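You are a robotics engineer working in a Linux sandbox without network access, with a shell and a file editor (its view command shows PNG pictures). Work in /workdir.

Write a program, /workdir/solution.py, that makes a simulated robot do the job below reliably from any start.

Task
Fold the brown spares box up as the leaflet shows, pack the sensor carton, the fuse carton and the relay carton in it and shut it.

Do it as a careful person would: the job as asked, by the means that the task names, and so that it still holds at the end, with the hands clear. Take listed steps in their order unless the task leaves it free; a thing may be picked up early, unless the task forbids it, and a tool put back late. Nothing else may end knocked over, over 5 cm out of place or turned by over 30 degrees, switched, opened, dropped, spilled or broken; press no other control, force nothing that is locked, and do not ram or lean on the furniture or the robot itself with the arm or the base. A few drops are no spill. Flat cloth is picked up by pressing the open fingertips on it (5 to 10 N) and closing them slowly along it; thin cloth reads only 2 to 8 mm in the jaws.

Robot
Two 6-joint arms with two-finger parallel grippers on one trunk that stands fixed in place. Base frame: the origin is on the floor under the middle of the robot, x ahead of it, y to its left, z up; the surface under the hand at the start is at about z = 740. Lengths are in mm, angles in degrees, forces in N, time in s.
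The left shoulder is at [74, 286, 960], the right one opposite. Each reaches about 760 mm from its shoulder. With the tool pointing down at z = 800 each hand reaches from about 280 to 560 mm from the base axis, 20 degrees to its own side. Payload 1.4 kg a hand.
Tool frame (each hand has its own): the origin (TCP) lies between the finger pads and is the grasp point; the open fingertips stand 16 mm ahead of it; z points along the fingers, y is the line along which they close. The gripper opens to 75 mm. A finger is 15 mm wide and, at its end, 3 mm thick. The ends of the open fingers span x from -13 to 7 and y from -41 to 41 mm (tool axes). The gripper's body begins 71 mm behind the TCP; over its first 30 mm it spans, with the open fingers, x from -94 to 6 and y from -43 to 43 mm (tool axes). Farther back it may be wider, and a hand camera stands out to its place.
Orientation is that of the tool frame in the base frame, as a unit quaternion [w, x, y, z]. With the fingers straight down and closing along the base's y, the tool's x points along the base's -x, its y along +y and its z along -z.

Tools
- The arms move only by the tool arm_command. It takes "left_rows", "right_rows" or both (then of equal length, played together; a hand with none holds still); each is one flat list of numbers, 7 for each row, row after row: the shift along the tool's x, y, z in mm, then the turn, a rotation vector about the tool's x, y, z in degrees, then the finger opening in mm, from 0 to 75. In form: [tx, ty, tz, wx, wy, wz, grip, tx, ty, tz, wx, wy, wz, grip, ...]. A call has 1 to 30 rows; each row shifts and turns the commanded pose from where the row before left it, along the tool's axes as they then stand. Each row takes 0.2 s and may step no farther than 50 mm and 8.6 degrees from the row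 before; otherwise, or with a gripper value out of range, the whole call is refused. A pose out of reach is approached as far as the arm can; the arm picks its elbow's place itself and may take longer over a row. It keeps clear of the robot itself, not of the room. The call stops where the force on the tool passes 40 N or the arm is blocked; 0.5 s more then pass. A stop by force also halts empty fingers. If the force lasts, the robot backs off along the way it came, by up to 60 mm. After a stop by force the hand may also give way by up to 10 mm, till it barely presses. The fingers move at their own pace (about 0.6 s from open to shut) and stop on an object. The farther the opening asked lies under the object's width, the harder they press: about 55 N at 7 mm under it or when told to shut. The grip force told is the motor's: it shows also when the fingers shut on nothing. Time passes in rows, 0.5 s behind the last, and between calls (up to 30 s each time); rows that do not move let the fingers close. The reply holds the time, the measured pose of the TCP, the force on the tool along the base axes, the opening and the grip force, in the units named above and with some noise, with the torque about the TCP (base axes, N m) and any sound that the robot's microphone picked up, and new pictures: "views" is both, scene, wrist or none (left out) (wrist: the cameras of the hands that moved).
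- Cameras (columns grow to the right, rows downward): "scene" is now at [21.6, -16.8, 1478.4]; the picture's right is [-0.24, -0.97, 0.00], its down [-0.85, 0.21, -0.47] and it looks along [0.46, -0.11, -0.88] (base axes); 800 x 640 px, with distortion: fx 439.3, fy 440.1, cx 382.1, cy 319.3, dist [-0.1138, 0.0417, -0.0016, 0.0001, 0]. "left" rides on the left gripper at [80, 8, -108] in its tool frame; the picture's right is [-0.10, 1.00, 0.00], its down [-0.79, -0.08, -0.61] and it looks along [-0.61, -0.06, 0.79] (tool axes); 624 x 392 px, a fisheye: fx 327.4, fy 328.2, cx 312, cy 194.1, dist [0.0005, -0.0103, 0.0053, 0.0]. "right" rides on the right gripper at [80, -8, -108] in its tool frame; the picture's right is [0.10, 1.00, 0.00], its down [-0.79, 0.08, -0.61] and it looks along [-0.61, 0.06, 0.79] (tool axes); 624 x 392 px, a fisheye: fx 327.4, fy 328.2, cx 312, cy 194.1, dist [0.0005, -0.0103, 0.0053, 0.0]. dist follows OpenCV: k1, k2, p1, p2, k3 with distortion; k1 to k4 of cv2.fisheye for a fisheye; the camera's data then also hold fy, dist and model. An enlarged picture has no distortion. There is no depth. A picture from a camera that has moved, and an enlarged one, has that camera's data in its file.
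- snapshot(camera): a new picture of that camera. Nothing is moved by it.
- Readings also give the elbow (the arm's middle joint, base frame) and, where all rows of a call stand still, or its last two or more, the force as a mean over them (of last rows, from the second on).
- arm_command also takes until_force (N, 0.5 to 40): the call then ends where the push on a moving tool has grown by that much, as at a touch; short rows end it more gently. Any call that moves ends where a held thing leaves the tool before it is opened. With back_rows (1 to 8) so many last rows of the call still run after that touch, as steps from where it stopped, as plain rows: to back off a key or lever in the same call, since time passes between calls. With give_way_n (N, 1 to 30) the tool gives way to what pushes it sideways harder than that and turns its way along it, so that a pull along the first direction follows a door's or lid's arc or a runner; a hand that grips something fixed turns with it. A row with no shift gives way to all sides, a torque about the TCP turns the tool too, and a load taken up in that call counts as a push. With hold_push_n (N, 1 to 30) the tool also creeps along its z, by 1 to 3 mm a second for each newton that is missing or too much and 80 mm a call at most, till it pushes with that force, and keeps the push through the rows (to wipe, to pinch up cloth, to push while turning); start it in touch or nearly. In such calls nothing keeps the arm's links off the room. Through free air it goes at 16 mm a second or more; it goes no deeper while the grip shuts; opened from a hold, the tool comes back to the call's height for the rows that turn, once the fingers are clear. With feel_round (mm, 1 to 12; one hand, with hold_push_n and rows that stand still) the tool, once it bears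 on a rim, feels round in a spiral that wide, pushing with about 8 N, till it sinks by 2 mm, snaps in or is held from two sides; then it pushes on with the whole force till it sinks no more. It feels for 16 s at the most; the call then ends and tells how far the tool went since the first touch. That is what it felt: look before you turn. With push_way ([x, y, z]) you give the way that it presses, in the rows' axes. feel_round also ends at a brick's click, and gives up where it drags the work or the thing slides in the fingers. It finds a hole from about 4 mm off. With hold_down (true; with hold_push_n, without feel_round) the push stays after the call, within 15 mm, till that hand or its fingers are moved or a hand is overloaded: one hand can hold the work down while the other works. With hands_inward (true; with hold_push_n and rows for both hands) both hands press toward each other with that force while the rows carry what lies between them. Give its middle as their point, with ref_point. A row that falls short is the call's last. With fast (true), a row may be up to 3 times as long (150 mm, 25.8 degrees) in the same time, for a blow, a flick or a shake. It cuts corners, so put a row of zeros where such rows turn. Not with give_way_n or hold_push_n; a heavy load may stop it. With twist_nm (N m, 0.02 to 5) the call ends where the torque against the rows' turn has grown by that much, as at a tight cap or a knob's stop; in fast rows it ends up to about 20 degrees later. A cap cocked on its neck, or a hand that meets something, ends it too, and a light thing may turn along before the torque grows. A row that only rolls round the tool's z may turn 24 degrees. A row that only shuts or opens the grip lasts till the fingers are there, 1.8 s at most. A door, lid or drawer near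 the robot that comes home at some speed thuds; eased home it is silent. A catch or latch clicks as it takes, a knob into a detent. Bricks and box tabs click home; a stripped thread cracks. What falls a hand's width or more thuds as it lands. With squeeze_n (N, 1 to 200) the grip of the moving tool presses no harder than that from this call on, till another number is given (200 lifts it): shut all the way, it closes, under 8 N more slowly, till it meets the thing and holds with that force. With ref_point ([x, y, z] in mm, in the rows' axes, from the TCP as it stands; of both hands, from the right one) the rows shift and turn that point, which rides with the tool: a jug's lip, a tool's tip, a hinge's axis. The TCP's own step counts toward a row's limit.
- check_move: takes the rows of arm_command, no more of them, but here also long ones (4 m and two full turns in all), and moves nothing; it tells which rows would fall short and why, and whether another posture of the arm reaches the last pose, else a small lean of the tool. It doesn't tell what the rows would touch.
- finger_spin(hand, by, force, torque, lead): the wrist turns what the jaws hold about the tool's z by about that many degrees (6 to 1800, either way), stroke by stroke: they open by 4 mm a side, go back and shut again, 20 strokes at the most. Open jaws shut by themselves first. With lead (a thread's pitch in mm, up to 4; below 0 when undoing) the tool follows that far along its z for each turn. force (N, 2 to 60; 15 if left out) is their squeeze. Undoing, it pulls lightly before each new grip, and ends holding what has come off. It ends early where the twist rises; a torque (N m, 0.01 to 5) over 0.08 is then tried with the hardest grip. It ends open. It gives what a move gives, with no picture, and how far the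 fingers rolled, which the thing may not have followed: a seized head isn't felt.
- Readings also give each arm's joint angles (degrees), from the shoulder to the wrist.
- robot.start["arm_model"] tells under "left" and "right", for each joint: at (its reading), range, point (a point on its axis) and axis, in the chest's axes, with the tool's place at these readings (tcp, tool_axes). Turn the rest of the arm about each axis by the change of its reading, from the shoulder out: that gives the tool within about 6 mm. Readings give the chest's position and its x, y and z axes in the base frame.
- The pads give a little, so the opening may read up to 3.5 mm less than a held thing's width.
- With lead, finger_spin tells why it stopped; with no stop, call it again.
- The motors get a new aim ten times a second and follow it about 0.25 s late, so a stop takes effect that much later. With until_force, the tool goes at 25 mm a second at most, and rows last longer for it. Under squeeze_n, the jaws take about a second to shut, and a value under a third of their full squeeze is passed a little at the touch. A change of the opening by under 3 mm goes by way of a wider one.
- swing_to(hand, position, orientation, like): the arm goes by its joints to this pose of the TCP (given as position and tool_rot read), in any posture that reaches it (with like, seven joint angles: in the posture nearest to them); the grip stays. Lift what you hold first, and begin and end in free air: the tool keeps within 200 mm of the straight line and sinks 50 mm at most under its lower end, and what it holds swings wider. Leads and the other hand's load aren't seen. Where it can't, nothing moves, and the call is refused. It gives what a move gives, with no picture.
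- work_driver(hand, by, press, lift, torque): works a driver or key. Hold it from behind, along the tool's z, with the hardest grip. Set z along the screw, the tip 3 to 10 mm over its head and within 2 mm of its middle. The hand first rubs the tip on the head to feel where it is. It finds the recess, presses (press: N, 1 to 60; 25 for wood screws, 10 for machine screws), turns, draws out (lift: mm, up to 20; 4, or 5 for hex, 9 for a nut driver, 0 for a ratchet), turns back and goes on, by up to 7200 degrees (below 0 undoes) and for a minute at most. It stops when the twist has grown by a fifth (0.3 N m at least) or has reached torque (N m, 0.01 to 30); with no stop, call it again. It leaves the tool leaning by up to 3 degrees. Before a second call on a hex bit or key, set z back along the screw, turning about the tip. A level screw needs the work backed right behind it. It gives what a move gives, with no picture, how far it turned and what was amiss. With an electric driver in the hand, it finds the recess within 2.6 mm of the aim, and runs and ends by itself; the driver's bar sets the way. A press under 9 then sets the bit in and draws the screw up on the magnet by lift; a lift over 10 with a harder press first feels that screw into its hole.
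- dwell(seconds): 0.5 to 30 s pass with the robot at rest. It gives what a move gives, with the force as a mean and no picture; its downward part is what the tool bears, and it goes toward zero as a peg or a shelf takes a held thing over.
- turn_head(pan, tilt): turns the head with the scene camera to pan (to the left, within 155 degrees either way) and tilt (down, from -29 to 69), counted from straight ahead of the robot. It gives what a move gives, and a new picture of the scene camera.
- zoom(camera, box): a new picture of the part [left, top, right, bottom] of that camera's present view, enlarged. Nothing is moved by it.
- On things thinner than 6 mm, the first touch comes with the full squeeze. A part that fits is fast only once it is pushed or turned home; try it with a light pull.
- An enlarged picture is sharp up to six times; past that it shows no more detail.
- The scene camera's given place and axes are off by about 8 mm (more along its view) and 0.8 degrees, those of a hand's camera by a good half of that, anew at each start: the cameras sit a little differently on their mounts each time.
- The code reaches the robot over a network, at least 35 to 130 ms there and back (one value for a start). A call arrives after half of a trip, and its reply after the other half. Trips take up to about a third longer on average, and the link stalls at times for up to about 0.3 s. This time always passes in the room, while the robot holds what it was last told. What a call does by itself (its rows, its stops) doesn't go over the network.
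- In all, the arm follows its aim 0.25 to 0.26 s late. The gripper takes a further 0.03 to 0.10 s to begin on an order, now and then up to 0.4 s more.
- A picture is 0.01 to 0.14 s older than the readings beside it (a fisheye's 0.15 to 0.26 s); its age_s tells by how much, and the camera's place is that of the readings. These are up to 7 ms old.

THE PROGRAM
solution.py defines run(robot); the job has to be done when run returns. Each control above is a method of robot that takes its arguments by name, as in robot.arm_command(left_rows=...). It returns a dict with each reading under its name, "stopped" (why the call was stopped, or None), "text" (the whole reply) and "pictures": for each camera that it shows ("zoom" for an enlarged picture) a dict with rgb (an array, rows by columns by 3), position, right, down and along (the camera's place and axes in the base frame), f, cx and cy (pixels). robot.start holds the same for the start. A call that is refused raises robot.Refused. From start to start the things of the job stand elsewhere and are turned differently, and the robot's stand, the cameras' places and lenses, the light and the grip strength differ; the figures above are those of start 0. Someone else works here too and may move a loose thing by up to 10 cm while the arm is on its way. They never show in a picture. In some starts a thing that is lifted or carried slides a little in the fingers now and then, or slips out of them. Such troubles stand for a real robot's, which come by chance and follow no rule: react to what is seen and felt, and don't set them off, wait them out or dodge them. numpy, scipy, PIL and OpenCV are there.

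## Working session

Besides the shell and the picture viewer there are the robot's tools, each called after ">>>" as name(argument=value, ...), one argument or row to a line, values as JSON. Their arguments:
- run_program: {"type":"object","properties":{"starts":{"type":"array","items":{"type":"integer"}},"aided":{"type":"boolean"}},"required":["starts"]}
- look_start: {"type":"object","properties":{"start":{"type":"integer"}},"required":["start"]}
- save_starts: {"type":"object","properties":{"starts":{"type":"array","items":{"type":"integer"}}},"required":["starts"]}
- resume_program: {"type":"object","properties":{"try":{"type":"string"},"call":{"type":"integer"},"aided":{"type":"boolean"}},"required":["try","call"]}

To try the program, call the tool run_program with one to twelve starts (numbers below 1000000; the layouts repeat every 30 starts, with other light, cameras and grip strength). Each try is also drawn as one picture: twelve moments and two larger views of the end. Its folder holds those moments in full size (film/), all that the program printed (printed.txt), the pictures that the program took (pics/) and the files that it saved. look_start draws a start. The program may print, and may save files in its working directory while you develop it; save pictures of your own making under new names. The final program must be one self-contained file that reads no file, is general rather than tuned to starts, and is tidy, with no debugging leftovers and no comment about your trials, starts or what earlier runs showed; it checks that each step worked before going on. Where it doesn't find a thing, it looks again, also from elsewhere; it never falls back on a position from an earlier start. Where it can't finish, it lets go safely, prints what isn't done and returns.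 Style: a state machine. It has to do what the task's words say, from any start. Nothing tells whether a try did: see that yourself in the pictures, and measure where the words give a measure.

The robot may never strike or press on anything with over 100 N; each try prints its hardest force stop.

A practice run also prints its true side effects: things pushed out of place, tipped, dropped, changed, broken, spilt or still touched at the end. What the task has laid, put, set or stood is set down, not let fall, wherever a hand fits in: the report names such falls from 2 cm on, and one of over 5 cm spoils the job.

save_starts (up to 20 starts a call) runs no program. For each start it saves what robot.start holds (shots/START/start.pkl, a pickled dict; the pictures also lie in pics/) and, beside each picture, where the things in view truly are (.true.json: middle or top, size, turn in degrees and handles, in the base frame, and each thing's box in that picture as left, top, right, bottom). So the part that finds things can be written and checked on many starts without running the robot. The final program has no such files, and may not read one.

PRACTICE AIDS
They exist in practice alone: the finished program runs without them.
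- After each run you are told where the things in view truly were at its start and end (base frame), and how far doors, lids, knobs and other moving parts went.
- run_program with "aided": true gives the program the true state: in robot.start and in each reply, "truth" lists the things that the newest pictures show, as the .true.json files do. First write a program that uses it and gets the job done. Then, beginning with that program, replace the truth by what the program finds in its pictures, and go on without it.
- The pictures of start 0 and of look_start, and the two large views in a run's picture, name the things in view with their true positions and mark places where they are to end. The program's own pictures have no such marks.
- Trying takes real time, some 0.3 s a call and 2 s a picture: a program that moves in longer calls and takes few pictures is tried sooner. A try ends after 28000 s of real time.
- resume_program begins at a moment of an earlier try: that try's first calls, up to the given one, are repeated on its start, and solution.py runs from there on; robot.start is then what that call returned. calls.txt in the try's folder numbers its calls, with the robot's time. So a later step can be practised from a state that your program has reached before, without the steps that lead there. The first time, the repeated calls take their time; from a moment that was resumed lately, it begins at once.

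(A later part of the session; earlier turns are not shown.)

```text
truly, at the end (base frame, mm): brown spares box middle [380.0, 3.0, 741.0], turned -174.0 degrees; sensor carton middle [439.0, 8.0, 755.0], turned -173.0 degrees; brown spares box inside top [380.0, 2.0, 743.0], turned -174.0 degrees; brown spares box wall top middle [372.0, 71.0, 780.0], turned to 85.0 degrees (shut 90.0, open 0.0); brown spares box front wall middle [372.0, 75.0, 761.0], turned to 89.2 degrees (shut 90.0, open 0.0); brown spares box back wall middle [388.0, -69.0, 761.0], turned to 86.8 degrees (shut 90.0, open 0.0); brown spares box inner wall middle [373.0, 68.0, 762.0], turned to 93.9 degrees (shut 90.0, open 0.0); brown spares box lid flap middle [373.0, 63.0, 764.0], turned to 85.6 degrees (shut 90.0, open 0.0); brown spares box right back ear middle [308.0, -74.0, 761.0], turned to 89.4 degrees (shut 90.0, open 0.0); brown spares box right front ear middle [294.0, 63.0, 761.0], turned to 89.5 degrees (shut 90.0, open 0.0); brown spares box left front ear middle [450.0, 80.0, 760.0], turned to 89.5 degrees (shut 90.0, open 0.0); brown spares box lid middle [381.0, -4.0, 779.0], turned to 93.7 degrees (shut 90.0, open 0.0); brown spares box left back ear middle [466.0, -56.0, 760.0], turned to 89.3 degrees (shut 90.0, open 0.0); brown spares box right lid wing middle [286.0, -12.0, 765.0], turned to 98.9 degrees (shut 90.0, open 0.0); brown spares box right side middle [279.0, -8.0, 761.0], turned to 89.0 degrees (shut 90.0, open 0.0); brown spares box left lid wing middle [475.0, 9.0, 765.0], turned to 99.4 degrees (shut 90.0, open 0.0)
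truly, parts that move: brown spares box right front ear turns from 90 (shut) to 0 (open) degrees: 0 at the start, -75.3 to 166.1 on the way, 89.5 at the end; brown spares box inner wall turns from 90 (shut) to 0 (open) degrees: 0 at the start, 0 to 109.1 on the way, 93.9 at the end; brown spares box right side turns from 90 (shut) to 0 (open) degrees: 0 at the start, -0.1 to 159.5 on the way, 89 at the end; brown spares box wall top turns from 90 (shut) to 0 (open) degrees: -0 at the start, -0.2 to 91.7 on the way, 85 at the end; brown spares box right back ear turns from 90 (shut) to 0 (open) degrees: 0 at the start, -75.3 to 161 on the way, 89.4 at the end; brown spares box front wall turns from 90 (shut) to 0 (open) degrees: -0 at the start, -0.1 to 91.4 on the way, 89.2 at the end; brown spares box right lid wing turns from 90 (shut) to 0 (open) degrees: 0 at the start, 0 to 172 on the way, 98.9 at the end; brown spares box back wall turns from 90 (shut) to 0 (open) degrees: -0 at the start, -0.5 to 90.7 on the way, 86.8 at the end
Trouble while making room for the work: the relay carton is not under the hand
The box is folded, packed and shut.
DONE t781 {'clear': 5, 'slide': 2}

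start 61: the program ran to its end; ended at 185 s after 84 calls; force stops 0; side effects: none; picture: runs/093_start61/film.png
truly, at the start (base frame, mm): brown spares box middle [480.0, 37.0, 741.0], turned -160.0 degrees; sensor carton middle [236.0, 205.0, 752.0], turned 82.0 degrees; brown spares box inside top [481.0, 35.0, 743.0], turned -160.0 degrees; fuse carton middle [241.0, -112.0, 750.0], turned -40.0 degrees; relay carton middle [406.0, -276.0, 753.0], turned 171.0 degrees; brown spares box right front ear middle [336.0, 82.0, 741.0], turned to 0.0 degrees (shut 90.0, open 0.0); brown spares box right back ear middle [397.0, -89.0, 741.0], turned to 0.0 degrees (shut 90.0, open 0.0); brown spares box inner wall middle [434.0, 164.0, 741.0], turned to 0.0 degrees (shut 90.0, open 0.0); brown spares box right lid wing middle [436.0, -169.0, 741.0], turned to 0.0 degrees (shut 90.0, open 0.0); brown spares box wall top middle [442.0, 143.0, 741.0], turned to -0.0 degrees (shut 90.0, open 0.0); brown spares box right side middle [367.0, -4.0, 741.0], turned to 0.0 degrees (shut 90.0, open 0.0); brown spares box front wall middle [449.0, 122.0, 741.0], turned to -0.0 degrees (shut 90.0, open 0.0); brown spares box back wall middle [511.0, -49.0, 741.0], turned to -0.0 degrees (shut 90.0, open 0.0); brown spares box lid middle [540.0, -129.0, 741.0], turned to 0.0 degrees (shut 90.0, open 0.0); brown spares box left front ear middle [562.0, 164.0, 741.0], turned to 0.0 degrees (shut 90.0, open 0.0); brown spares box lid flap middle [567.0, -206.0, 741.0], turned to 0.0 degrees (shut 90.0, open 0.0)
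truly, at the end (base frame, mm): brown spares box middle [372.0, -2.0, 741.0], turned -106.0 degrees; sensor carton middle [350.0, 332.0, 752.0], turned 91.0 degrees; brown spares box inside top [374.0, -3.0, 743.0], turned -106.0 degrees; fuse carton middle [334.0, -373.0, 750.0], turned -89.0 degrees; relay carton middle [440.0, -356.0, 753.0], turned 93.0 degrees; brown spares box left front ear middle [316.0, 138.0, 742.0], turned to 0.3 degrees (shut 90.0, open 0.0); brown spares box right back ear middle [427.0, -142.0, 742.0], turned to 0.2 degrees (shut 90.0, open 0.0); brown spares box left side middle [404.0, 114.0, 741.0], turned to -0.0 degrees (shut 90.0, open 0.0); brown spares box right side middle [340.0, -119.0, 742.0], turned to 0.2 degrees (shut 90.0, open 0.0); brown spares box right lid wing middle [514.0, -157.0, 742.0], turned to 0.1 degrees (shut 90.0, open 0.0); brown spares box left back ear middle [491.0, 89.0, 742.0], turned to 0.2 degrees (shut 90.0, open 0.0); brown spares box right front ear middle [251.0, -94.0, 742.0], turned to 0.5 degrees (shut 90.0, open 0.0); brown spares box front wall middle [285.0, 22.0, 742.0], turned to 0.2 degrees (shut 90.0, open 0.0); brown spares box back wall middle [459.0, -27.0, 742.0], turned to 0.0 degrees (shut 90.0, open 0.0); brown spares box wall top middle [263.0, 28.0, 742.0], turned to 0.1 degrees (shut 90.0, open 0.0); brown spares box inner wall middle [242.0, 34.0, 742.0], turned to 0.0 degrees (shut 90.0, open 0.0)
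truly, parts that move: brown spares box right front ear turns from 90 (shut) to 0 (open) degrees: 0 at the start, 0 to 0.5 on the way, 0.5 at the end; brown spares box right back ear turns from 90 (shut) to 0 (open) degrees: 0 at the start, 0 to 0.8 on the way, 0.2 at the end; brown spares box inner wall turns from 90 (shut) to 0 (open) degrees: 0 at the start, 0 to 0 on the way, 0 at the end; brown spares box right lid wing turns from 90 (shut) to 0 (open) degrees: 0 at the start, 0 to 0.1 on the way, 0.1 at the end; brown spares box wall top turns from 90 (shut) to 0 (open) degrees: -0 at the start, -0 to 0.1 on the way, 0.1 at the end; brown spares box right side turns from 90 (shut) to 0 (open) degrees: 0 at the start, -0.3 to 0.4 on the way, 0.2 at the end; brown spares box front wall turns from 90 (shut) to 0 (open) degrees: -0 at the start, -0 to 0.2 on the way, 0.2 at the end; brown spares box back wall turns from 90 (shut) to 0 (open) degrees: -0 at the start, -0 to -0 on the way, 0 at the end
Trouble while making room for the work: stopped in row 4 (right hand): the held thing left the tool; the commanded pose is now the measured one
Not done: laying the blank in front of the robot; measuring the hands against the blank; creasing the sides; raising the sides; folding the ears in; creasing the front wall; raising the front wall and rolling it over the ears; locking the tabs; creasing the back wall; folding the lid's wings; folding the lid's flap; raising the back wall and the lid; packing the cartons; shutting the lid
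PLACE t185 {'clear': 4, 'slide': 11}

start 66: the program ran to its end; ended at 767 s after 262 calls; force stops 1, the hardest at 40 N; side effects: none; picture: runs/093_start66/film.png
truly, at the start (base frame, mm): brown spares box middle [388.0, 169.0, 741.0], turned -123.0 degrees; sensor carton middle [499.0, 467.0, 752.0], turned -175.0 degrees; brown spares box inside top [389.0, 168.0, 743.0], turned -123.0 degrees; fuse carton middle [275.0, -61.0, 750.0], turned 16.0 degrees; relay carton middle [418.0, -193.0, 753.0], turned 19.0 degrees; brown spares box front wall middle [312.0, 219.0, 741.0], turned to -0.0 degrees (shut 90.0, open 0.0); brown spares box wall top middle [293.0, 231.0, 741.0], turned to -0.0 degrees (shut 90.0, open 0.0); brown spares box inner wall middle [275.0, 243.0, 741.0], turned to 0.0 degrees (shut 90.0, open 0.0); brown spares box left front ear middle [378.0, 320.0, 741.0], turned to 0.0 degrees (shut 90.0, open 0.0); brown spares box right front ear middle [245.0, 119.0, 741.0], turned to 0.0 degrees (shut 90.0, open 0.0); brown spares box left side middle [454.0, 270.0, 741.0], turned to 0.0 degrees (shut 90.0, open 0.0); brown spares box right side middle [322.0, 68.0, 741.0], turned to 0.0 degrees (shut 90.0, open 0.0); brown spares box back wall middle [464.0, 119.0, 741.0], turned to -0.0 degrees (shut 90.0, open 0.0); brown spares box right back ear middle [397.0, 19.0, 741.0], turned to 0.0 degrees (shut 90.0, open 0.0); brown spares box left back ear middle [529.0, 220.0, 741.0], turned to 0.0 degrees (shut 90.0, open 0.0); brown spares box right lid wing middle [476.0, -22.0, 741.0], turned to 0.0 degrees (shut 90.0, open 0.0)
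truly, at the end (base frame, mm): brown spares box middle [384.0, -78.0, 741.0], turned -90.0 degrees; sensor carton middle [388.0, 48.0, 752.0], turned -91.0 degrees; brown spares box inside top [385.0, -78.0, 743.0], turned -90.0 degrees; fuse carton middle [355.0, -348.0, 750.0], turned -90.0 degrees; relay carton middle [482.0, -350.0, 753.0], turned 89.0 degrees; brown spares box right side middle [383.0, -179.0, 761.0], turned to 91.4 degrees (shut 90.0, open 0.0); brown spares box wall top middle [315.0, -77.0, 780.0], turned to 86.3 degrees (shut 90.0, open 0.0); brown spares box right lid wing middle [527.0, -174.0, 821.0], turned to 99.1 degrees (shut 90.0, open 0.0); brown spares box right back ear middle [452.0, -158.0, 760.0], turned to 87.1 degrees (shut 90.0, open 0.0); brown spares box inner wall middle [319.0, -77.0, 761.0], turned to 92.6 degrees (shut 90.0, open 0.0); brown spares box front wall middle [312.0, -77.0, 761.0], turned to 89.2 degrees (shut 90.0, open 0.0); brown spares box left side middle [385.0, 23.0, 761.0], turned to 91.3 degrees (shut 90.0, open 0.0); brown spares box back wall middle [470.0, -79.0, 753.0], turned to 38.1 degrees (shut 90.0, open 0.0); brown spares box lid middle [535.0, -79.0, 809.0], turned to 3.2 degrees (shut 90.0, open 0.0); brown spares box left lid wing middle [529.0, 16.0, 821.0], turned to 98.6 degrees (shut 90.0, open 0.0); brown spares box left front ear middle [316.0, 0.0, 760.0], turned to 89.5 degrees (shut 90.0, open 0.0)
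truly, parts that move: brown spares box front wall turns from 90 (shut) to 0 (open) degrees: -0 at the start, -0.1 to 91.5 on the way, 89.2 at the end; brown spares box wall top turns from 90 (shut) to 0 (open) degrees: -0 at the start, -0 to 98.1 on the way, 86.3 at the end; brown spares box inner wall turns from 90 (shut) to 0 (open) degrees: 0 at the start, 0 to 109.3 on the way, 92.6 at the end; brown spares box left front ear turns from 90 (shut) to 0 (open) degrees: 0 at the start, -74.2 to 158.4 on the way, 89.5 at the end; brown spares box right front ear turns from 90 (shut) to 0 (open) degrees: 0 at the start, -73.5 to 165.8 on the way, 89.5 at the end; brown spares box left side turns from 90 (shut) to 0 (open) degrees: 0 at the start, -0.1 to 159.2 on the way, 91.3 at the end; brown spares box right side turns from 90 (shut) to 0 (open) degrees: 0 at the start, -0.1 to 159 on the way, 91.4 at the end; brown spares box back wall turns from 90 (shut) to 0 (open) degrees: -0 at the start, -0.7 to 90.7 on the way, 38.1 at the end
Trouble while packing the cartons: the fingers missed the sensor carton
Not done: packing the cartons; shutting the lid
PACK t767 {'clear': 2, '(carry, <State.PACK: packing the cartons>)': 6, '(pack, sensor)': 6}

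start 68: the program ran to its end; ended at 821 s after 268 calls; force stops 0; side effects: none; picture: runs/093_start68/film.png
truly, at the start (base frame, mm): brown spares box middle [470.0, -125.0, 741.0], turned -124.0 degrees; sensor carton middle [250.0, 122.0, 752.0], turned -170.0 degrees; brown spares box inside top [472.0, -126.0, 743.0], turned -124.0 degrees; fuse carton middle [269.0, -208.0, 750.0], turned 63.0 degrees; relay carton middle [415.0, -357.0, 753.0], turned 130.0 degrees; brown spares box inner wall middle [358.0, -49.0, 741.0], turned to 0.0 degrees (shut 90.0, open 0.0); brown spares box wall top middle [377.0, -61.0, 741.0], turned to -0.0 degrees (shut 90.0, open 0.0); brown spares box front wall middle [395.0, -74.0, 741.0], turned to -0.0 degrees (shut 90.0, open 0.0); brown spares box left front ear middle [462.0, 26.0, 741.0], turned to 0.0 degrees (shut 90.0, open 0.0); brown spares box right front ear middle [327.0, -173.0, 741.0], turned to 0.0 degrees (shut 90.0, open 0.0); brown spares box right side middle [403.0, -225.0, 741.0], turned to 0.0 degrees (shut 90.0, open 0.0); brown spares box right back ear middle [477.0, -275.0, 741.0], turned to 0.0 degrees (shut 90.0, open 0.0); brown spares box left side middle [538.0, -25.0, 741.0], turned to 0.0 degrees (shut 90.0, open 0.0); brown spares box back wall middle [545.0, -176.0, 741.0], turned to -0.0 degrees (shut 90.0, open 0.0); brown spares box right lid wing middle [556.0, -317.0, 741.0], turned to 0.0 degrees (shut 90.0, open 0.0); brown spares box left back ear middle [612.0, -76.0, 741.0], turned to 0.0 degrees (shut 90.0, open 0.0)
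truly, at the end (base frame, mm): brown spares box middle [391.0, 15.0, 741.0], turned -179.0 degrees; sensor carton middle [444.0, 15.0, 755.0], turned -179.0 degrees; brown spares box inside top [391.0, 14.0, 743.0], turned -179.0 degrees; brown spares box wall top middle [389.0, 84.0, 780.0], turned to 84.3 degrees (shut 90.0, open 0.0); brown spares box front wall middle [389.0, 87.0, 761.0], turned to 89.2 degrees (shut 90.0, open 0.0); brown spares box back wall middle [392.0, -57.0, 761.0], turned to 86.9 degrees (shut 90.0, open 0.0); brown spares box inner wall middle [389.0, 80.0, 762.0], turned to 94.6 degrees (shut 90.0, open 0.0); brown spares box lid flap middle [389.0, 76.0, 759.0], turned to 84.0 degrees (shut 90.0, open 0.0); brown spares box right front ear middle [311.0, 82.0, 760.0], turned to 89.5 degrees (shut 90.0, open 0.0); brown spares box right back ear middle [312.0, -54.0, 760.0], turned to 89.3 degrees (shut 90.0, open 0.0); brown spares box left front ear middle [467.0, 85.0, 760.0], turned to 89.5 degrees (shut 90.0, open 0.0); brown spares box left back ear middle [471.0, -51.0, 760.0], turned to 89.3 degrees (shut 90.0, open 0.0); brown spares box lid middle [391.0, 8.0, 777.0], turned to 95.4 degrees (shut 90.0, open 0.0); brown spares box right lid wing middle [295.0, 9.0, 763.0], turned to 96.4 degrees (shut 90.0, open 0.0); brown spares box right side middle [289.0, 14.0, 761.0], turned to 90.2 degrees (shut 90.0, open 0.0); brown spares box left lid wing middle [486.0, 12.0, 763.0], turned to 98.2 degrees (shut 90.0, open 0.0)
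truly, parts that move: brown spares box inner wall turns from 90 (shut) to 0 (open) degrees: 0 at the start, 0 to 108.8 on the way, 94.6 at the end; brown spares box wall top turns from 90 (shut) to 0 (open) degrees: -0 at the start, -0 to 98.1 on the way, 84.3 at the end; brown spares box front wall turns from 90 (shut) to 0 (open) degrees: -0 at the start, -0.1 to 90.8 on the way, 89.2 at the end; brown spares box left front ear turns from 90 (shut) to 0 (open) degrees: 0 at the start, -76 to 158.3 on the way, 89.5 at the end; brown spares box right front ear turns from 90 (shut) to 0 (open) degrees: 0 at the start, -73.7 to 157 on the way, 89.5 at the end; brown spares box right side turns from 90 (shut) to 0 (open) degrees: 0 at the start, -0.1 to 159 on the way, 90.2 at the end; brown spares box right back ear turns from 90 (shut) to 0 (open) degrees: 0 at the start, -73.6 to 155.5 on the way, 89.3 at the end; brown spares box left side turns from 90 (shut) to 0 (open) degrees: 0 at the start, -0.1 to 159.7 on the way, 91.2 at the end
The box is folded, packed and shut.
DONE t821 {'clear': 2, 'slide': 2, '(carry, <State.SHUT: shutting the lid>)': 2, 'shut': 2, 'press lid': 2}

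start 72: the program ran to its end; ended at 754 s after 247 calls; force stops 0; side effects: none; picture: runs/093_start72/film.png
truly, at the start (base frame, mm): brown spares box middle [470.0, 123.0, 741.0], turned -108.0 degrees; sensor carton middle [376.0, 368.0, 752.0], turned -40.0 degrees; brown spares box inside top [472.0, 122.0, 743.0], turned -108.0 degrees; fuse carton middle [466.0, -108.0, 750.0], turned 29.0 degrees; relay carton middle [610.0, -134.0, 753.0], turned -172.0 degrees; brown spares box inner wall middle [342.0, 164.0, 741.0], turned to 0.0 degrees (shut 90.0, open 0.0); brown spares box wall top middle [363.0, 158.0, 741.0], turned to -0.0 degrees (shut 90.0, open 0.0); brown spares box front wall middle [384.0, 151.0, 741.0], turned to -0.0 degrees (shut 90.0, open 0.0); brown spares box left front ear middle [420.0, 266.0, 741.0], turned to 0.0 degrees (shut 90.0, open 0.0); brown spares box left side middle [507.0, 238.0, 741.0], turned to 0.0 degrees (shut 90.0, open 0.0); brown spares box right front ear middle [346.0, 37.0, 741.0], turned to 0.0 degrees (shut 90.0, open 0.0); brown spares box right side middle [433.0, 8.0, 741.0], turned to 0.0 degrees (shut 90.0, open 0.0); brown spares box back wall middle [557.0, 95.0, 741.0], turned to -0.0 degrees (shut 90.0, open 0.0); brown spares box left back ear middle [593.0, 210.0, 741.0], turned to 0.0 degrees (shut 90.0, open 0.0); brown spares box right back ear middle [519.0, -19.0, 741.0], turned to 0.0 degrees (shut 90.0, open 0.0); brown spares box lid middle [638.0, 69.0, 741.0], turned to 0.0 degrees (shut 90.0, open 0.0)
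truly, at the end (base frame, mm): brown spares box middle [381.0, 6.0, 741.0], turned -177.0 degrees; sensor carton middle [441.0, 6.0, 755.0], turned -177.0 degrees; brown spares box inside top [382.0, 4.0, 743.0], turned -177.0 degrees; brown spares box wall top middle [378.0, 75.0, 780.0], turned to 84.4 degrees (shut 90.0, open 0.0); brown spares box front wall middle [378.0, 78.0, 761.0], turned to 89.2 degrees (shut 90.0, open 0.0); brown spares box back wall middle [385.0, -66.0, 761.0], turned to 86.8 degrees (shut 90.0, open 0.0); brown spares box inner wall middle [378.0, 71.0, 762.0], turned to 94.5 degrees (shut 90.0, open 0.0); brown spares box lid flap middle [379.0, 66.0, 763.0], turned to 85.2 degrees (shut 90.0, open 0.0); brown spares box lid middle [382.0, -1.0, 778.0], turned to 94.1 degrees (shut 90.0, open 0.0); brown spares box right lid wing middle [286.0, -3.0, 764.0], turned to 97.1 degrees (shut 90.0, open 0.0); brown spares box right side middle [281.0, 2.0, 761.0], turned to 91.8 degrees (shut 90.0, open 0.0); brown spares box left lid wing middle [477.0, 6.0, 764.0], turned to 98.2 degrees (shut 90.0, open 0.0); brown spares box left side middle [483.0, 11.0, 761.0], turned to 89.1 degrees (shut 90.0, open 0.0)
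truly, parts that move: brown spares box inner wall turns from 90 (shut) to 0 (open) degrees: 0 at the start, 0 to 109.1 on the way, 94.5 at the end; brown spares box wall top turns from 90 (shut) to 0 (open) degrees: -0 at the start, -0 to 98.3 on the way, 84.4 at the end; brown spares box front wall turns from 90 (shut) to 0 (open) degrees: -0 at the start, -0.1 to 91.4 on the way, 89.2 at the end; brown spares box left front ear turns from 90 (shut) to 0 (open) degrees: 0 at the start, -29.7 to 155.3 on the way, 89.7 at the end; brown spares box left side turns from 90 (shut) to 0 (open) degrees: 0 at the start, -0.1 to 146.9 on the way, 89.1 at the end; brown spares box right front ear turns from 90 (shut) to 0 (open) degrees: 0 at the start, -75.2 to 161.8 on the way, 89.5 at the end; brown spares box right side turns from 90 (shut) to 0 (open) degrees: 0 at the start, -0.1 to 159.5 on the way, 91.8 at the end; brown spares box back wall turns from 90 (shut) to 0 (open) degrees: -0 at the start, -0.5 to 90.8 on the way, 86.8 at the end
Trouble while making room for the work: the fuse carton is not under the hand
The box is folded, packed and shut.
DONE t754 {'clear': 4}

start 73: the program ran to its end; ended at 972 s after 321 calls; force stops 1, the hardest at 40 N; side effects: none; picture: runs/093_start73/film.png
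truly, at the start (base frame, mm): brown spares box middle [342.0, 37.0, 741.0], turned -112.0 degrees; sensor carton middle [415.0, 300.0, 752.0], turned -85.0 degrees; brown spares box inside top [343.0, 36.0, 743.0], turned -112.0 degrees; fuse carton middle [324.0, -243.0, 750.0], turned 96.0 degrees; relay carton middle [446.0, -262.0, 753.0], turned -41.0 degrees; brown spares box left front ear middle [301.0, 183.0, 741.0], turned to 0.0 degrees (shut 90.0, open 0.0); brown spares box right back ear middle [381.0, -108.0, 741.0], turned to 0.0 degrees (shut 90.0, open 0.0); brown spares box front wall middle [257.0, 70.0, 741.0], turned to -0.0 degrees (shut 90.0, open 0.0); brown spares box wall top middle [236.0, 79.0, 741.0], turned to -0.0 degrees (shut 90.0, open 0.0); brown spares box left side middle [386.0, 149.0, 741.0], turned to 0.0 degrees (shut 90.0, open 0.0); brown spares box inner wall middle [216.0, 87.0, 741.0], turned to 0.0 degrees (shut 90.0, open 0.0); brown spares box right side middle [297.0, -75.0, 741.0], turned to 0.0 degrees (shut 90.0, open 0.0); brown spares box right lid wing middle [466.0, -133.0, 741.0], turned to 0.0 degrees (shut 90.0, open 0.0); brown spares box left back ear middle [470.0, 115.0, 741.0], turned to 0.0 degrees (shut 90.0, open 0.0); brown spares box back wall middle [426.0, 3.0, 741.0], turned to -0.0 degrees (shut 90.0, open 0.0); brown spares box right front ear middle [212.0, -41.0, 741.0], turned to 0.0 degrees (shut 90.0, open 0.0)
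truly, at the end (base frame, mm): brown spares box middle [372.0, 5.0, 741.0], turned 179.0 degrees; sensor carton middle [429.0, -11.0, 755.0], turned 178.0 degrees; brown spares box inside top [372.0, 3.0, 743.0], turned 179.0 degrees; brown spares box wall top middle [373.0, 74.0, 780.0], turned to 84.7 degrees (shut 90.0, open 0.0); brown spares box front wall middle [373.0, 77.0, 761.0], turned to 89.2 degrees (shut 90.0, open 0.0); brown spares box inner wall middle [373.0, 70.0, 762.0], turned to 94.2 degrees (shut 90.0, open 0.0); brown spares box lid flap middle [373.0, 65.0, 758.0], turned to 83.5 degrees (shut 90.0, open 0.0); brown spares box back wall middle [370.0, -67.0, 761.0], turned to 86.9 degrees (shut 90.0, open 0.0); brown spares box right back ear middle [291.0, -62.0, 760.0], turned to 89.4 degrees (shut 90.0, open 0.0); brown spares box left front ear middle [451.0, 72.0, 760.0], turned to 89.5 degrees (shut 90.0, open 0.0); brown spares box left back ear middle [450.0, -65.0, 760.0], turned to 89.3 degrees (shut 90.0, open 0.0); brown spares box lid middle [372.0, -2.0, 776.0], turned to 95.9 degrees (shut 90.0, open 0.0); brown spares box right side middle [271.0, 7.0, 761.0], turned to 92.0 degrees (shut 90.0, open 0.0); brown spares box right lid wing middle [276.0, 2.0, 762.0], turned to 96.0 degrees (shut 90.0, open 0.0); brown spares box left lid wing middle [467.0, -2.0, 762.0], turned to 96.7 degrees (shut 90.0, open 0.0); brown spares box left side middle [473.0, 3.0, 761.0], turned to 90.7 degrees (shut 90.0, open 0.0)
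truly, parts that move: brown spares box left front ear turns from 90 (shut) to 0 (open) degrees: 0 at the start, -77.1 to 157.6 on the way, 89.5 at the end; brown spares box right back ear turns from 90 (shut) to 0 (open) degrees: 0 at the start, -75 to 156.5 on the way, 89.4 at the end; brown spares box front wall turns from 90 (shut) to 0 (open) degrees: -0 at the start, -0.1 to 90.8 on the way, 89.2 at the end; brown spares box wall top turns from 90 (shut) to 0 (open) degrees: -0 at the start, -0 to 98 on the way, 84.7 at the end; brown spares box left side turns from 90 (shut) to 0 (open) degrees: 0 at the start, -0.1 to 160 on the way, 90.7 at the end; brown spares box inner wall turns from 90 (shut) to 0 (open) degrees: 0 at the start, 0 to 109 on the way, 94.2 at the end; brown spares box right side turns from 90 (shut) to 0 (open) degrees: 0 at the start, -0.1 to 159.4 on the way, 92 at the end; brown spares box right lid wing turns from 90 (shut) to 0 (open) degrees: 0 at the start, 0 to 172 on the way, 96 at the end
Trouble while making room for the work: the relay carton is not under the hand
The box is folded, packed and shut.
DONE t972 {'clear': 4, '(carry, <State.SHUT: shutting the lid>)': 4, 'shut': 6}

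start 76: the program ran to its end; ended at 731 s after 244 calls; force stops 0; side effects: none; picture: runs/093_start76/film.png
truly, at the start (base frame, mm): brown spares box middle [475.0, 15.0, 741.0], turned -121.0 degrees; sensor carton middle [606.0, 254.0, 752.0], turned 37.0 degrees; brown spares box inside top [477.0, 14.0, 743.0], turned -121.0 degrees; fuse carton middle [461.0, -290.0, 750.0], turned 14.0 degrees; relay carton middle [567.0, -298.0, 753.0], turned -83.0 degrees; brown spares box left front ear middle [459.0, 165.0, 741.0], turned to 0.0 degrees (shut 90.0, open 0.0); brown spares box inner wall middle [360.0, 84.0, 741.0], turned to 0.0 degrees (shut 90.0, open 0.0)
truly, at the end (base frame, mm): brown spares box middle [392.0, 9.0, 741.0], turned -176.0 degrees; sensor carton middle [449.0, 12.0, 755.0], turned 4.0 degrees; brown spares box inside top [392.0, 8.0, 743.0], turned -176.0 degrees; relay carton middle [334.0, 5.0, 756.0], turned -176.0 degrees; brown spares box wall top middle [387.0, 78.0, 780.0], turned to 84.6 degrees (shut 90.0, open 0.0); brown spares box front wall middle [386.0, 81.0, 761.0], turned to 89.2 degrees (shut 90.0, open 0.0); brown spares box back wall middle [397.0, -63.0, 761.0], turned to 86.8 degrees (shut 90.0, open 0.0); brown spares box inner wall middle [387.0, 74.0, 762.0], turned to 94.3 degrees (shut 90.0, open 0.0); brown spares box lid flap middle [387.0, 69.0, 762.0], turned to 85.2 degrees (shut 90.0, open 0.0); brown spares box right back ear middle [318.0, -65.0, 760.0], turned to 89.3 degrees (shut 90.0, open 0.0); brown spares box right front ear middle [309.0, 72.0, 760.0], turned to 89.5 degrees (shut 90.0, open 0.0); brown spares box left front ear middle [464.0, 83.0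, 760.0], turned to 89.5 degrees (shut 90.0, open 0.0); brown spares box lid middle [392.0, 2.0, 778.0], turned to 94.2 degrees (shut 90.0, open 0.0); brown spares box left back ear middle [476.0, -53.0, 760.0], turned to 89.3 degrees (shut 90.0, open 0.0); brown spares box right lid wing middle [297.0, -3.0, 764.0], turned to 97.5 degrees (shut 90.0, open 0.0); brown spares box right side middle [291.0, 2.0, 761.0], turned to 91.4 degrees (shut 90.0, open 0.0)
truly, parts that move: brown spares box left front ear turns from 90 (shut) to 0 (open) degrees: 0 at the start, -72.4 to 155.2 on the way, 89.5 at the end; brown spares box inner wall turns from 90 (shut) to 0 (open) degrees: 0 at the start, 0 to 109.1 on the way, 94.3 at the end; brown spares box wall top turns from 90 (shut) to 0 (open) degrees: -0 at the start, -0 to 97.7 on the way, 84.6 at the end; brown spares box right side turns from 90 (shut) to 0 (open) degrees: 0 at the start, -0.1 to 159.3 on the way, 91.4 at the end; brown spares box right front ear turns from 90 (shut) to 0 (open) degrees: 0 at the start, -74.6 to 156.5 on the way, 89.5 at the end; brown spares box front wall turns from 90 (shut) to 0 (open) degrees: -0 at the start, -0.1 to 90.8 on the way, 89.2 at the end; brown spares box right back ear turns from 90 (shut) to 0 (open) degrees: 0 at the start, -74.5 to 155.9 on the way, 89.3 at the end; brown spares box left side turns from 90 (shut) to 0 (open) degrees: 0 at the start, 0 to 158.7 on the way, 90.8 at the end
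The box is folded, packed and shut.
DONE t731 {'clear': 3, 'slide': 2}

start 78: the program ran to its end; ended at 736 s after 247 calls; force stops 0; side effects: none; picture: runs/093_start78/film.png
truly, at the start (base frame, mm): brown spares box middle [342.0, 58.0, 741.0], turned -103.0 degrees; sensor carton middle [393.0, 324.0, 752.0], turned -164.0 degrees; brown spares box inside top [344.0, 58.0, 743.0], turned -103.0 degrees; fuse carton middle [347.0, -202.0, 750.0], turned 0.0 degrees; relay carton middle [465.0, -166.0, 753.0], turned -155.0 degrees; brown spares box right side middle [316.0, -60.0, 741.0], turned to 0.0 degrees (shut 90.0, open 0.0); brown spares box right back ear middle [403.0, -79.0, 741.0], turned to 0.0 degrees (shut 90.0, open 0.0); brown spares box right front ear middle [226.0, -39.0, 741.0], turned to 0.0 degrees (shut 90.0, open 0.0); brown spares box left front ear middle [279.0, 196.0, 741.0], turned to 0.0 degrees (shut 90.0, open 0.0); brown spares box front wall middle [253.0, 78.0, 741.0], turned to -0.0 degrees (shut 90.0, open 0.0); brown spares box left side middle [368.0, 176.0, 741.0], turned to 0.0 degrees (shut 90.0, open 0.0); brown spares box wall top middle [232.0, 83.0, 741.0], turned to -0.0 degrees (shut 90.0, open 0.0); brown spares box inner wall middle [210.0, 88.0, 741.0], turned to 0.0 degrees (shut 90.0, open 0.0); brown spares box right lid wing middle [492.0, -89.0, 741.0], turned to 0.0 degrees (shut 90.0, open 0.0); brown spares box back wall middle [431.0, 38.0, 741.0], turned to -0.0 degrees (shut 90.0, open 0.0); brown spares box left back ear middle [456.0, 156.0, 741.0], turned to 0.0 degrees (shut 90.0, open 0.0)
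truly, at the end (base frame, mm): brown spares box middle [386.0, 5.0, 741.0], turned -177.0 degrees; sensor carton middle [444.0, 6.0, 755.0], turned -177.0 degrees; brown spares box inside top [387.0, 4.0, 743.0], turned -177.0 degrees; brown spares box wall top middle [383.0, 74.0, 780.0], turned to 85.6 degrees (shut 90.0, open 0.0); brown spares box back wall middle [390.0, -67.0, 761.0], turned to 86.9 degrees (shut 90.0, open 0.0); brown spares box front wall middle [383.0, 77.0, 761.0], turned to 89.2 degrees (shut 90.0, open 0.0); brown spares box inner wall middle [383.0, 70.0, 761.0], turned to 93.3 degrees (shut 90.0, open 0.0); brown spares box lid flap middle [383.0, 65.0, 761.0], turned to 84.6 degrees (shut 90.0, open 0.0); brown spares box right back ear middle [311.0, -67.0, 760.0], turned to 89.3 degrees (shut 90.0, open 0.0); brown spares box right front ear middle [305.0, 69.0, 760.0], turned to 89.5 degrees (shut 90.0, open 0.0); brown spares box left front ear middle [460.0, 78.0, 760.0], turned to 89.5 degrees (shut 90.0, open 0.0); brown spares box left back ear middle [469.0, -59.0, 760.0], turned to 89.3 degrees (shut 90.0, open 0.0); brown spares box lid middle [387.0, -2.0, 778.0], turned to 94.8 degrees (shut 90.0, open 0.0); brown spares box right lid wing middle [292.0, -5.0, 764.0], turned to 98.9 degrees (shut 90.0, open 0.0); brown spares box right side middle [285.0, 0.0, 761.0], turned to 90.7 degrees (shut 90.0, open 0.0); brown spares box left lid wing middle [482.0, 6.0, 763.0], turned to 98.4 degrees (shut 90.0, open 0.0)
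truly, parts that move: brown spares box right side turns from 90 (shut) to 0 (open) degrees: 0 at the start, -0.1 to 159.1 on the way, 90.7 at the end; brown spares box right back ear turns from 90 (shut) to 0 (open) degrees: 0 at the start, -73.8 to 158.8 on the way, 89.3 at the end; brown spares box right front ear turns from 90 (shut) to 0 (open) degrees: 0 at the start, -73.9 to 156.4 on the way, 89.5 at the end; brown spares box left front ear turns from 90 (shut) to 0 (open) degrees: 0 at the start, -76.2 to 157.1 on the way, 89.5 at the end; brown spares box front wall turns from 90 (shut) to 0 (open) degrees: -0 at the start, -0.1 to 91.1 on the way, 89.2 at the end; brown spares box left side turns from 90 (shut) to 0 (open) degrees: 0 at the start, -0.1 to 159.8 on the way, 91.3 at the end; brown spares box wall top turns from 90 (shut) to 0 (open) degrees: -0 at the start, -0 to 98.7 on the way, 85.6 at the end; brown spares box inner wall turns from 90 (shut) to 0 (open) degrees: 0 at the start, 0 to 108 on the way, 93.3 at the end
The box is folded, packed and shut.
DONE t736 {'clear': 3}

start 79: the program ran to its end; ended at 662 s after 224 calls; force stops 0; side effects: none; picture: runs/093_start79/film.png
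truly, at the start (base frame, mm): brown spares box middle [454.0, 45.0, 741.0], turned -31.0 degrees; sensor carton middle [431.0, 356.0, 752.0], turned 45.0 degrees; brown spares box inside top [455.0, 47.0, 743.0], turned -31.0 degrees; fuse carton middle [653.0, -144.0, 750.0], turned -12.0 degrees; relay carton middle [626.0, -285.0, 753.0], turned 134.0 degrees; brown spares box left side middle [350.0, 107.0, 741.0], turned to 0.0 degrees (shut 90.0, open 0.0); brown spares box left front ear middle [304.0, 28.0, 741.0], turned to 0.0 degrees (shut 90.0, open 0.0); brown spares box left back ear middle [397.0, 184.0, 741.0], turned to 0.0 degrees (shut 90.0, open 0.0); brown spares box front wall middle [408.0, -33.0, 741.0], turned to -0.0 degrees (shut 90.0, open 0.0); brown spares box wall top middle [396.0, -52.0, 741.0], turned to -0.0 degrees (shut 90.0, open 0.0); brown spares box back wall middle [501.0, 123.0, 741.0], turned to -0.0 degrees (shut 90.0, open 0.0); brown spares box inner wall middle [385.0, -71.0, 741.0], turned to 0.0 degrees (shut 90.0, open 0.0); brown spares box left lid wing middle [450.0, 256.0, 741.0], turned to 0.0 degrees (shut 90.0, open 0.0); brown spares box lid middle [544.0, 197.0, 741.0], turned to 0.0 degrees (shut 90.0, open 0.0); brown spares box right side middle [558.0, -16.0, 741.0], turned to 0.0 degrees (shut 90.0, open 0.0); brown spares box right front ear middle [511.0, -95.0, 741.0], turned to 0.0 degrees (shut 90.0, open 0.0)
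truly, at the end (base frame, mm): brown spares box middle [376.0, 6.0, 741.0], turned -92.0 degrees; sensor carton middle [431.0, 356.0, 752.0], turned 45.0 degrees; brown spares box inside top [378.0, 5.0, 743.0], turned -92.0 degrees; fuse carton middle [438.0, -344.0, 750.0], turned -91.0 degrees; relay carton middle [334.0, -342.0, 753.0], turned 90.0 degrees; brown spares box left side middle [380.0, 107.0, 761.0], turned to 91.1 degrees (shut 90.0, open 0.0); brown spares box right side middle [373.0, -95.0, 761.0], turned to 91.9 degrees (shut 90.0, open 0.0); brown spares box right lid wing middle [508.0, -94.0, 828.0], turned to 100.3 degrees (shut 90.0, open 0.0); brown spares box left lid wing middle [515.0, 95.0, 828.0], turned to 100.1 degrees (shut 90.0, open 0.0); brown spares box right back ear middle [441.0, -76.0, 760.0], turned to 92.7 degrees (shut 90.0, open 0.0); brown spares box left back ear middle [446.0, 83.0, 760.0], turned to 92.2 degrees (shut 90.0, open 0.0); brown spares box wall top middle [308.0, 8.0, 780.0], turned to 87.4 degrees (shut 90.0, open 0.0); brown spares box inner wall middle [311.0, 8.0, 761.0], turned to 91.5 degrees (shut 90.0, open 0.0); brown spares box front wall middle [304.0, 8.0, 761.0], turned to 89.2 degrees (shut 90.0, open 0.0); brown spares box lid middle [520.0, 1.0, 817.0], turned to 3.8 degrees (shut 90.0, open 0.0); brown spares box lid flap middle [560.0, -1.0, 880.0], turned to 62.2 degrees (shut 90.0, open 0.0)
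truly, parts that move: brown spares box left side turns from 90 (shut) to 0 (open) degrees: 0 at the start, 0 to 159.6 on the way, 91.1 at the end; brown spares box left front ear turns from 90 (shut) to 0 (open) degrees: 0 at the start, -75.5 to 157.4 on the way, 89.5 at the end; brown spares box left back ear turns from 90 (shut) to 0 (open) degrees: 0 at the start, -75.5 to 161.9 on the way, 92.2 at the end; brown spares box front wall turns from 90 (shut) to 0 (open) degrees: -0 at the start, -0.1 to 91.1 on the way, 89.2 at the end; brown spares box wall top turns from 90 (shut) to 0 (open) degrees: -0 at the start, -0 to 98.2 on the way, 87.4 at the end; brown spares box back wall turns from 90 (shut) to 0 (open) degrees: -0 at the start, -0.7 to 90.8 on the way, 43.9 at the end; brown spares box inner wall turns from 90 (shut) to 0 (open) degrees: 0 at the start, 0 to 107.4 on the way, 91.5 at the end; brown spares box left lid wing turns from 90 (shut) to 0 (open) degrees: 0 at the start, 0 to 172 on the way, 100.1 at the end
Trouble while packing the cartons: the sensor carton is not under the hand
Trouble while packing the cartons: the sensor carton is not under the hand
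Trouble while packing the cartons: the sensor carton is not under the hand
Trouble while packing the cartons: the sensor carton is not under the hand
Trouble while packing the cartons: the sensor carton is not under the hand
Trouble while packing the cartons: the sensor carton is not under the hand
Not done: packing the cartons; shutting the lid
PACK t662 {'clear': 3, 'slide': 2, '(pack, sensor)': 7, '(trouble, <State.PACK: packing the cartons>)': 6}

start 81: the program ran to its end; ended at 1045 s after 342 calls; force stops 0; side effects: none; picture: runs/093_start81/film.png
truly, at the start (base frame, mm): brown spares box middle [500.0, -33.0, 741.0], turned 94.0 degrees; sensor carton middle [404.0, 172.0, 752.0], turned -83.0 degrees; brown spares box inside top [498.0, -33.0, 743.0], turned 94.0 degrees; fuse carton middle [357.0, -262.0, 750.0], turned 71.0 degrees; relay carton middle [618.0, -259.0, 753.0], turned 4.0 degrees; brown spares box left lid wing middle [330.0, -157.0, 741.0], turned to 0.0 degrees (shut 90.0, open 0.0); brown spares box left back ear middle [419.0, -160.0, 741.0], turned to 0.0 degrees (shut 90.0, open 0.0); brown spares box right lid wing middle [314.0, 65.0, 741.0], turned to 0.0 degrees (shut 90.0, open 0.0); brown spares box right back ear middle [401.0, 80.0, 741.0], turned to 0.0 degrees (shut 90.0, open 0.0); brown spares box left side middle [509.0, -153.0, 741.0], turned to 0.0 degrees (shut 90.0, open 0.0); brown spares box lid middle [324.0, -46.0, 741.0], turned to -0.0 degrees (shut 90.0, open 0.0); brown spares box right side middle [491.0, 87.0, 741.0], turned to 0.0 degrees (shut 90.0, open 0.0); brown spares box back wall middle [409.0, -40.0, 741.0], turned to -0.0 degrees (shut 90.0, open 0.0); brown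 spares box lid flap middle [243.0, -52.0, 741.0], turned to -0.0 degrees (shut 90.0, open 0.0); brown spares box left front ear middle [600.0, -146.0, 741.0], turned to 0.0 degrees (shut 90.0, open 0.0); brown spares box right front ear middle [583.0, 94.0, 741.0], turned to 0.0 degrees (shut 90.0, open 0.0)
truly, at the end (base frame, mm): brown spares box middle [392.0, -20.0, 741.0], turned 180.0 degrees; sensor carton middle [449.0, -32.0, 755.0], turned -179.0 degrees; brown spares box inside top [392.0, -22.0, 743.0], turned 180.0 degrees; fuse carton middle [390.0, -30.0, 753.0], turned -1.0 degrees; relay carton middle [332.0, -27.0, 756.0], turned -179.0 degrees; brown spares box lid flap middle [392.0, -84.0, 903.0], turned to 82.7 degrees (shut 90.0, open 0.0); brown spares box lid middle [392.0, -107.0, 837.0], turned to 47.2 degrees (shut 90.0, open 0.0); brown spares box right lid wing middle [297.0, -92.0, 837.0], turned to 97.3 degrees (shut 90.0, open 0.0); brown spares box left lid wing middle [487.0, -94.0, 838.0], turned to 96.4 degrees (shut 90.0, open 0.0); brown spares box wall top middle [393.0, 49.0, 780.0], turned to 83.3 degrees (shut 90.0, open 0.0); brown spares box front wall middle [393.0, 52.0, 761.0], turned to 89.2 degrees (shut 90.0, open 0.0); brown spares box inner wall middle [393.0, 45.0, 762.0], turned to 95.5 degrees (shut 90.0, open 0.0); brown spares box back wall middle [392.0, -104.0, 756.0], turned to 50.3 degrees (shut 90.0, open 0.0); brown spares box right back ear middle [313.0, -88.0, 760.0], turned to 89.1 degrees (shut 90.0, open 0.0); brown spares box left front ear middle [471.0, 48.0, 760.0], turned to 89.5 degrees (shut 90.0, open 0.0); brown spares box left back ear middle [472.0, -90.0, 760.0], turned to 87.5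 degrees (shut 90.0, open 0.0)
truly, parts that move: brown spares box left lid wing turns from 90 (shut) to 0 (open) degrees: 0 at the start, 0 to 170.3 on the way, 96.4 at the end; brown spares box left back ear turns from 90 (shut) to 0 (open) degrees: 0 at the start, -72.7 to 158.1 on the way, 87.5 at the end; brown spares box right lid wing turns from 90 (shut) to 0 (open) degrees: 0 at the start, 0 to 172 on the way, 97.3 at the end; brown spares box right back ear turns from 90 (shut) to 0 (open) degrees: 0 at the start, -74.3 to 162 on the way, 89.1 at the end; brown spares box left side turns from 90 (shut) to 0 (open) degrees: 0 at the start, -0.1 to 158.7 on the way, 90.4 at the end; brown spares box lid turns from 90 (shut) to 0 (open) degrees: -0 at the start, -0.5 to 82.8 on the way, 47.2 at the end; brown spares box right side turns from 90 (shut) to 0 (open) degrees: 0 at the start, -0.1 to 159.2 on the way, 92 at the end; brown spares box back wall turns from 90 (shut) to 0 (open) degrees: -0 at the start, -0.6 to 90.7 on the way, 50.3 at the end
Trouble while making room for the work: the fuse carton is not under the hand
Trouble while shutting the lid: a hand fell short of its way
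Trouble while shutting the lid: a hand fell short of its way
Not done: shutting the lid
SHUT t1045 {'clear': 5, 'slide': 4, '(carry, <State.SHUT: shutting the lid>)': 5, 'shut': 7, '(trouble, <State.SHUT: shutting the lid>)': 2}
```

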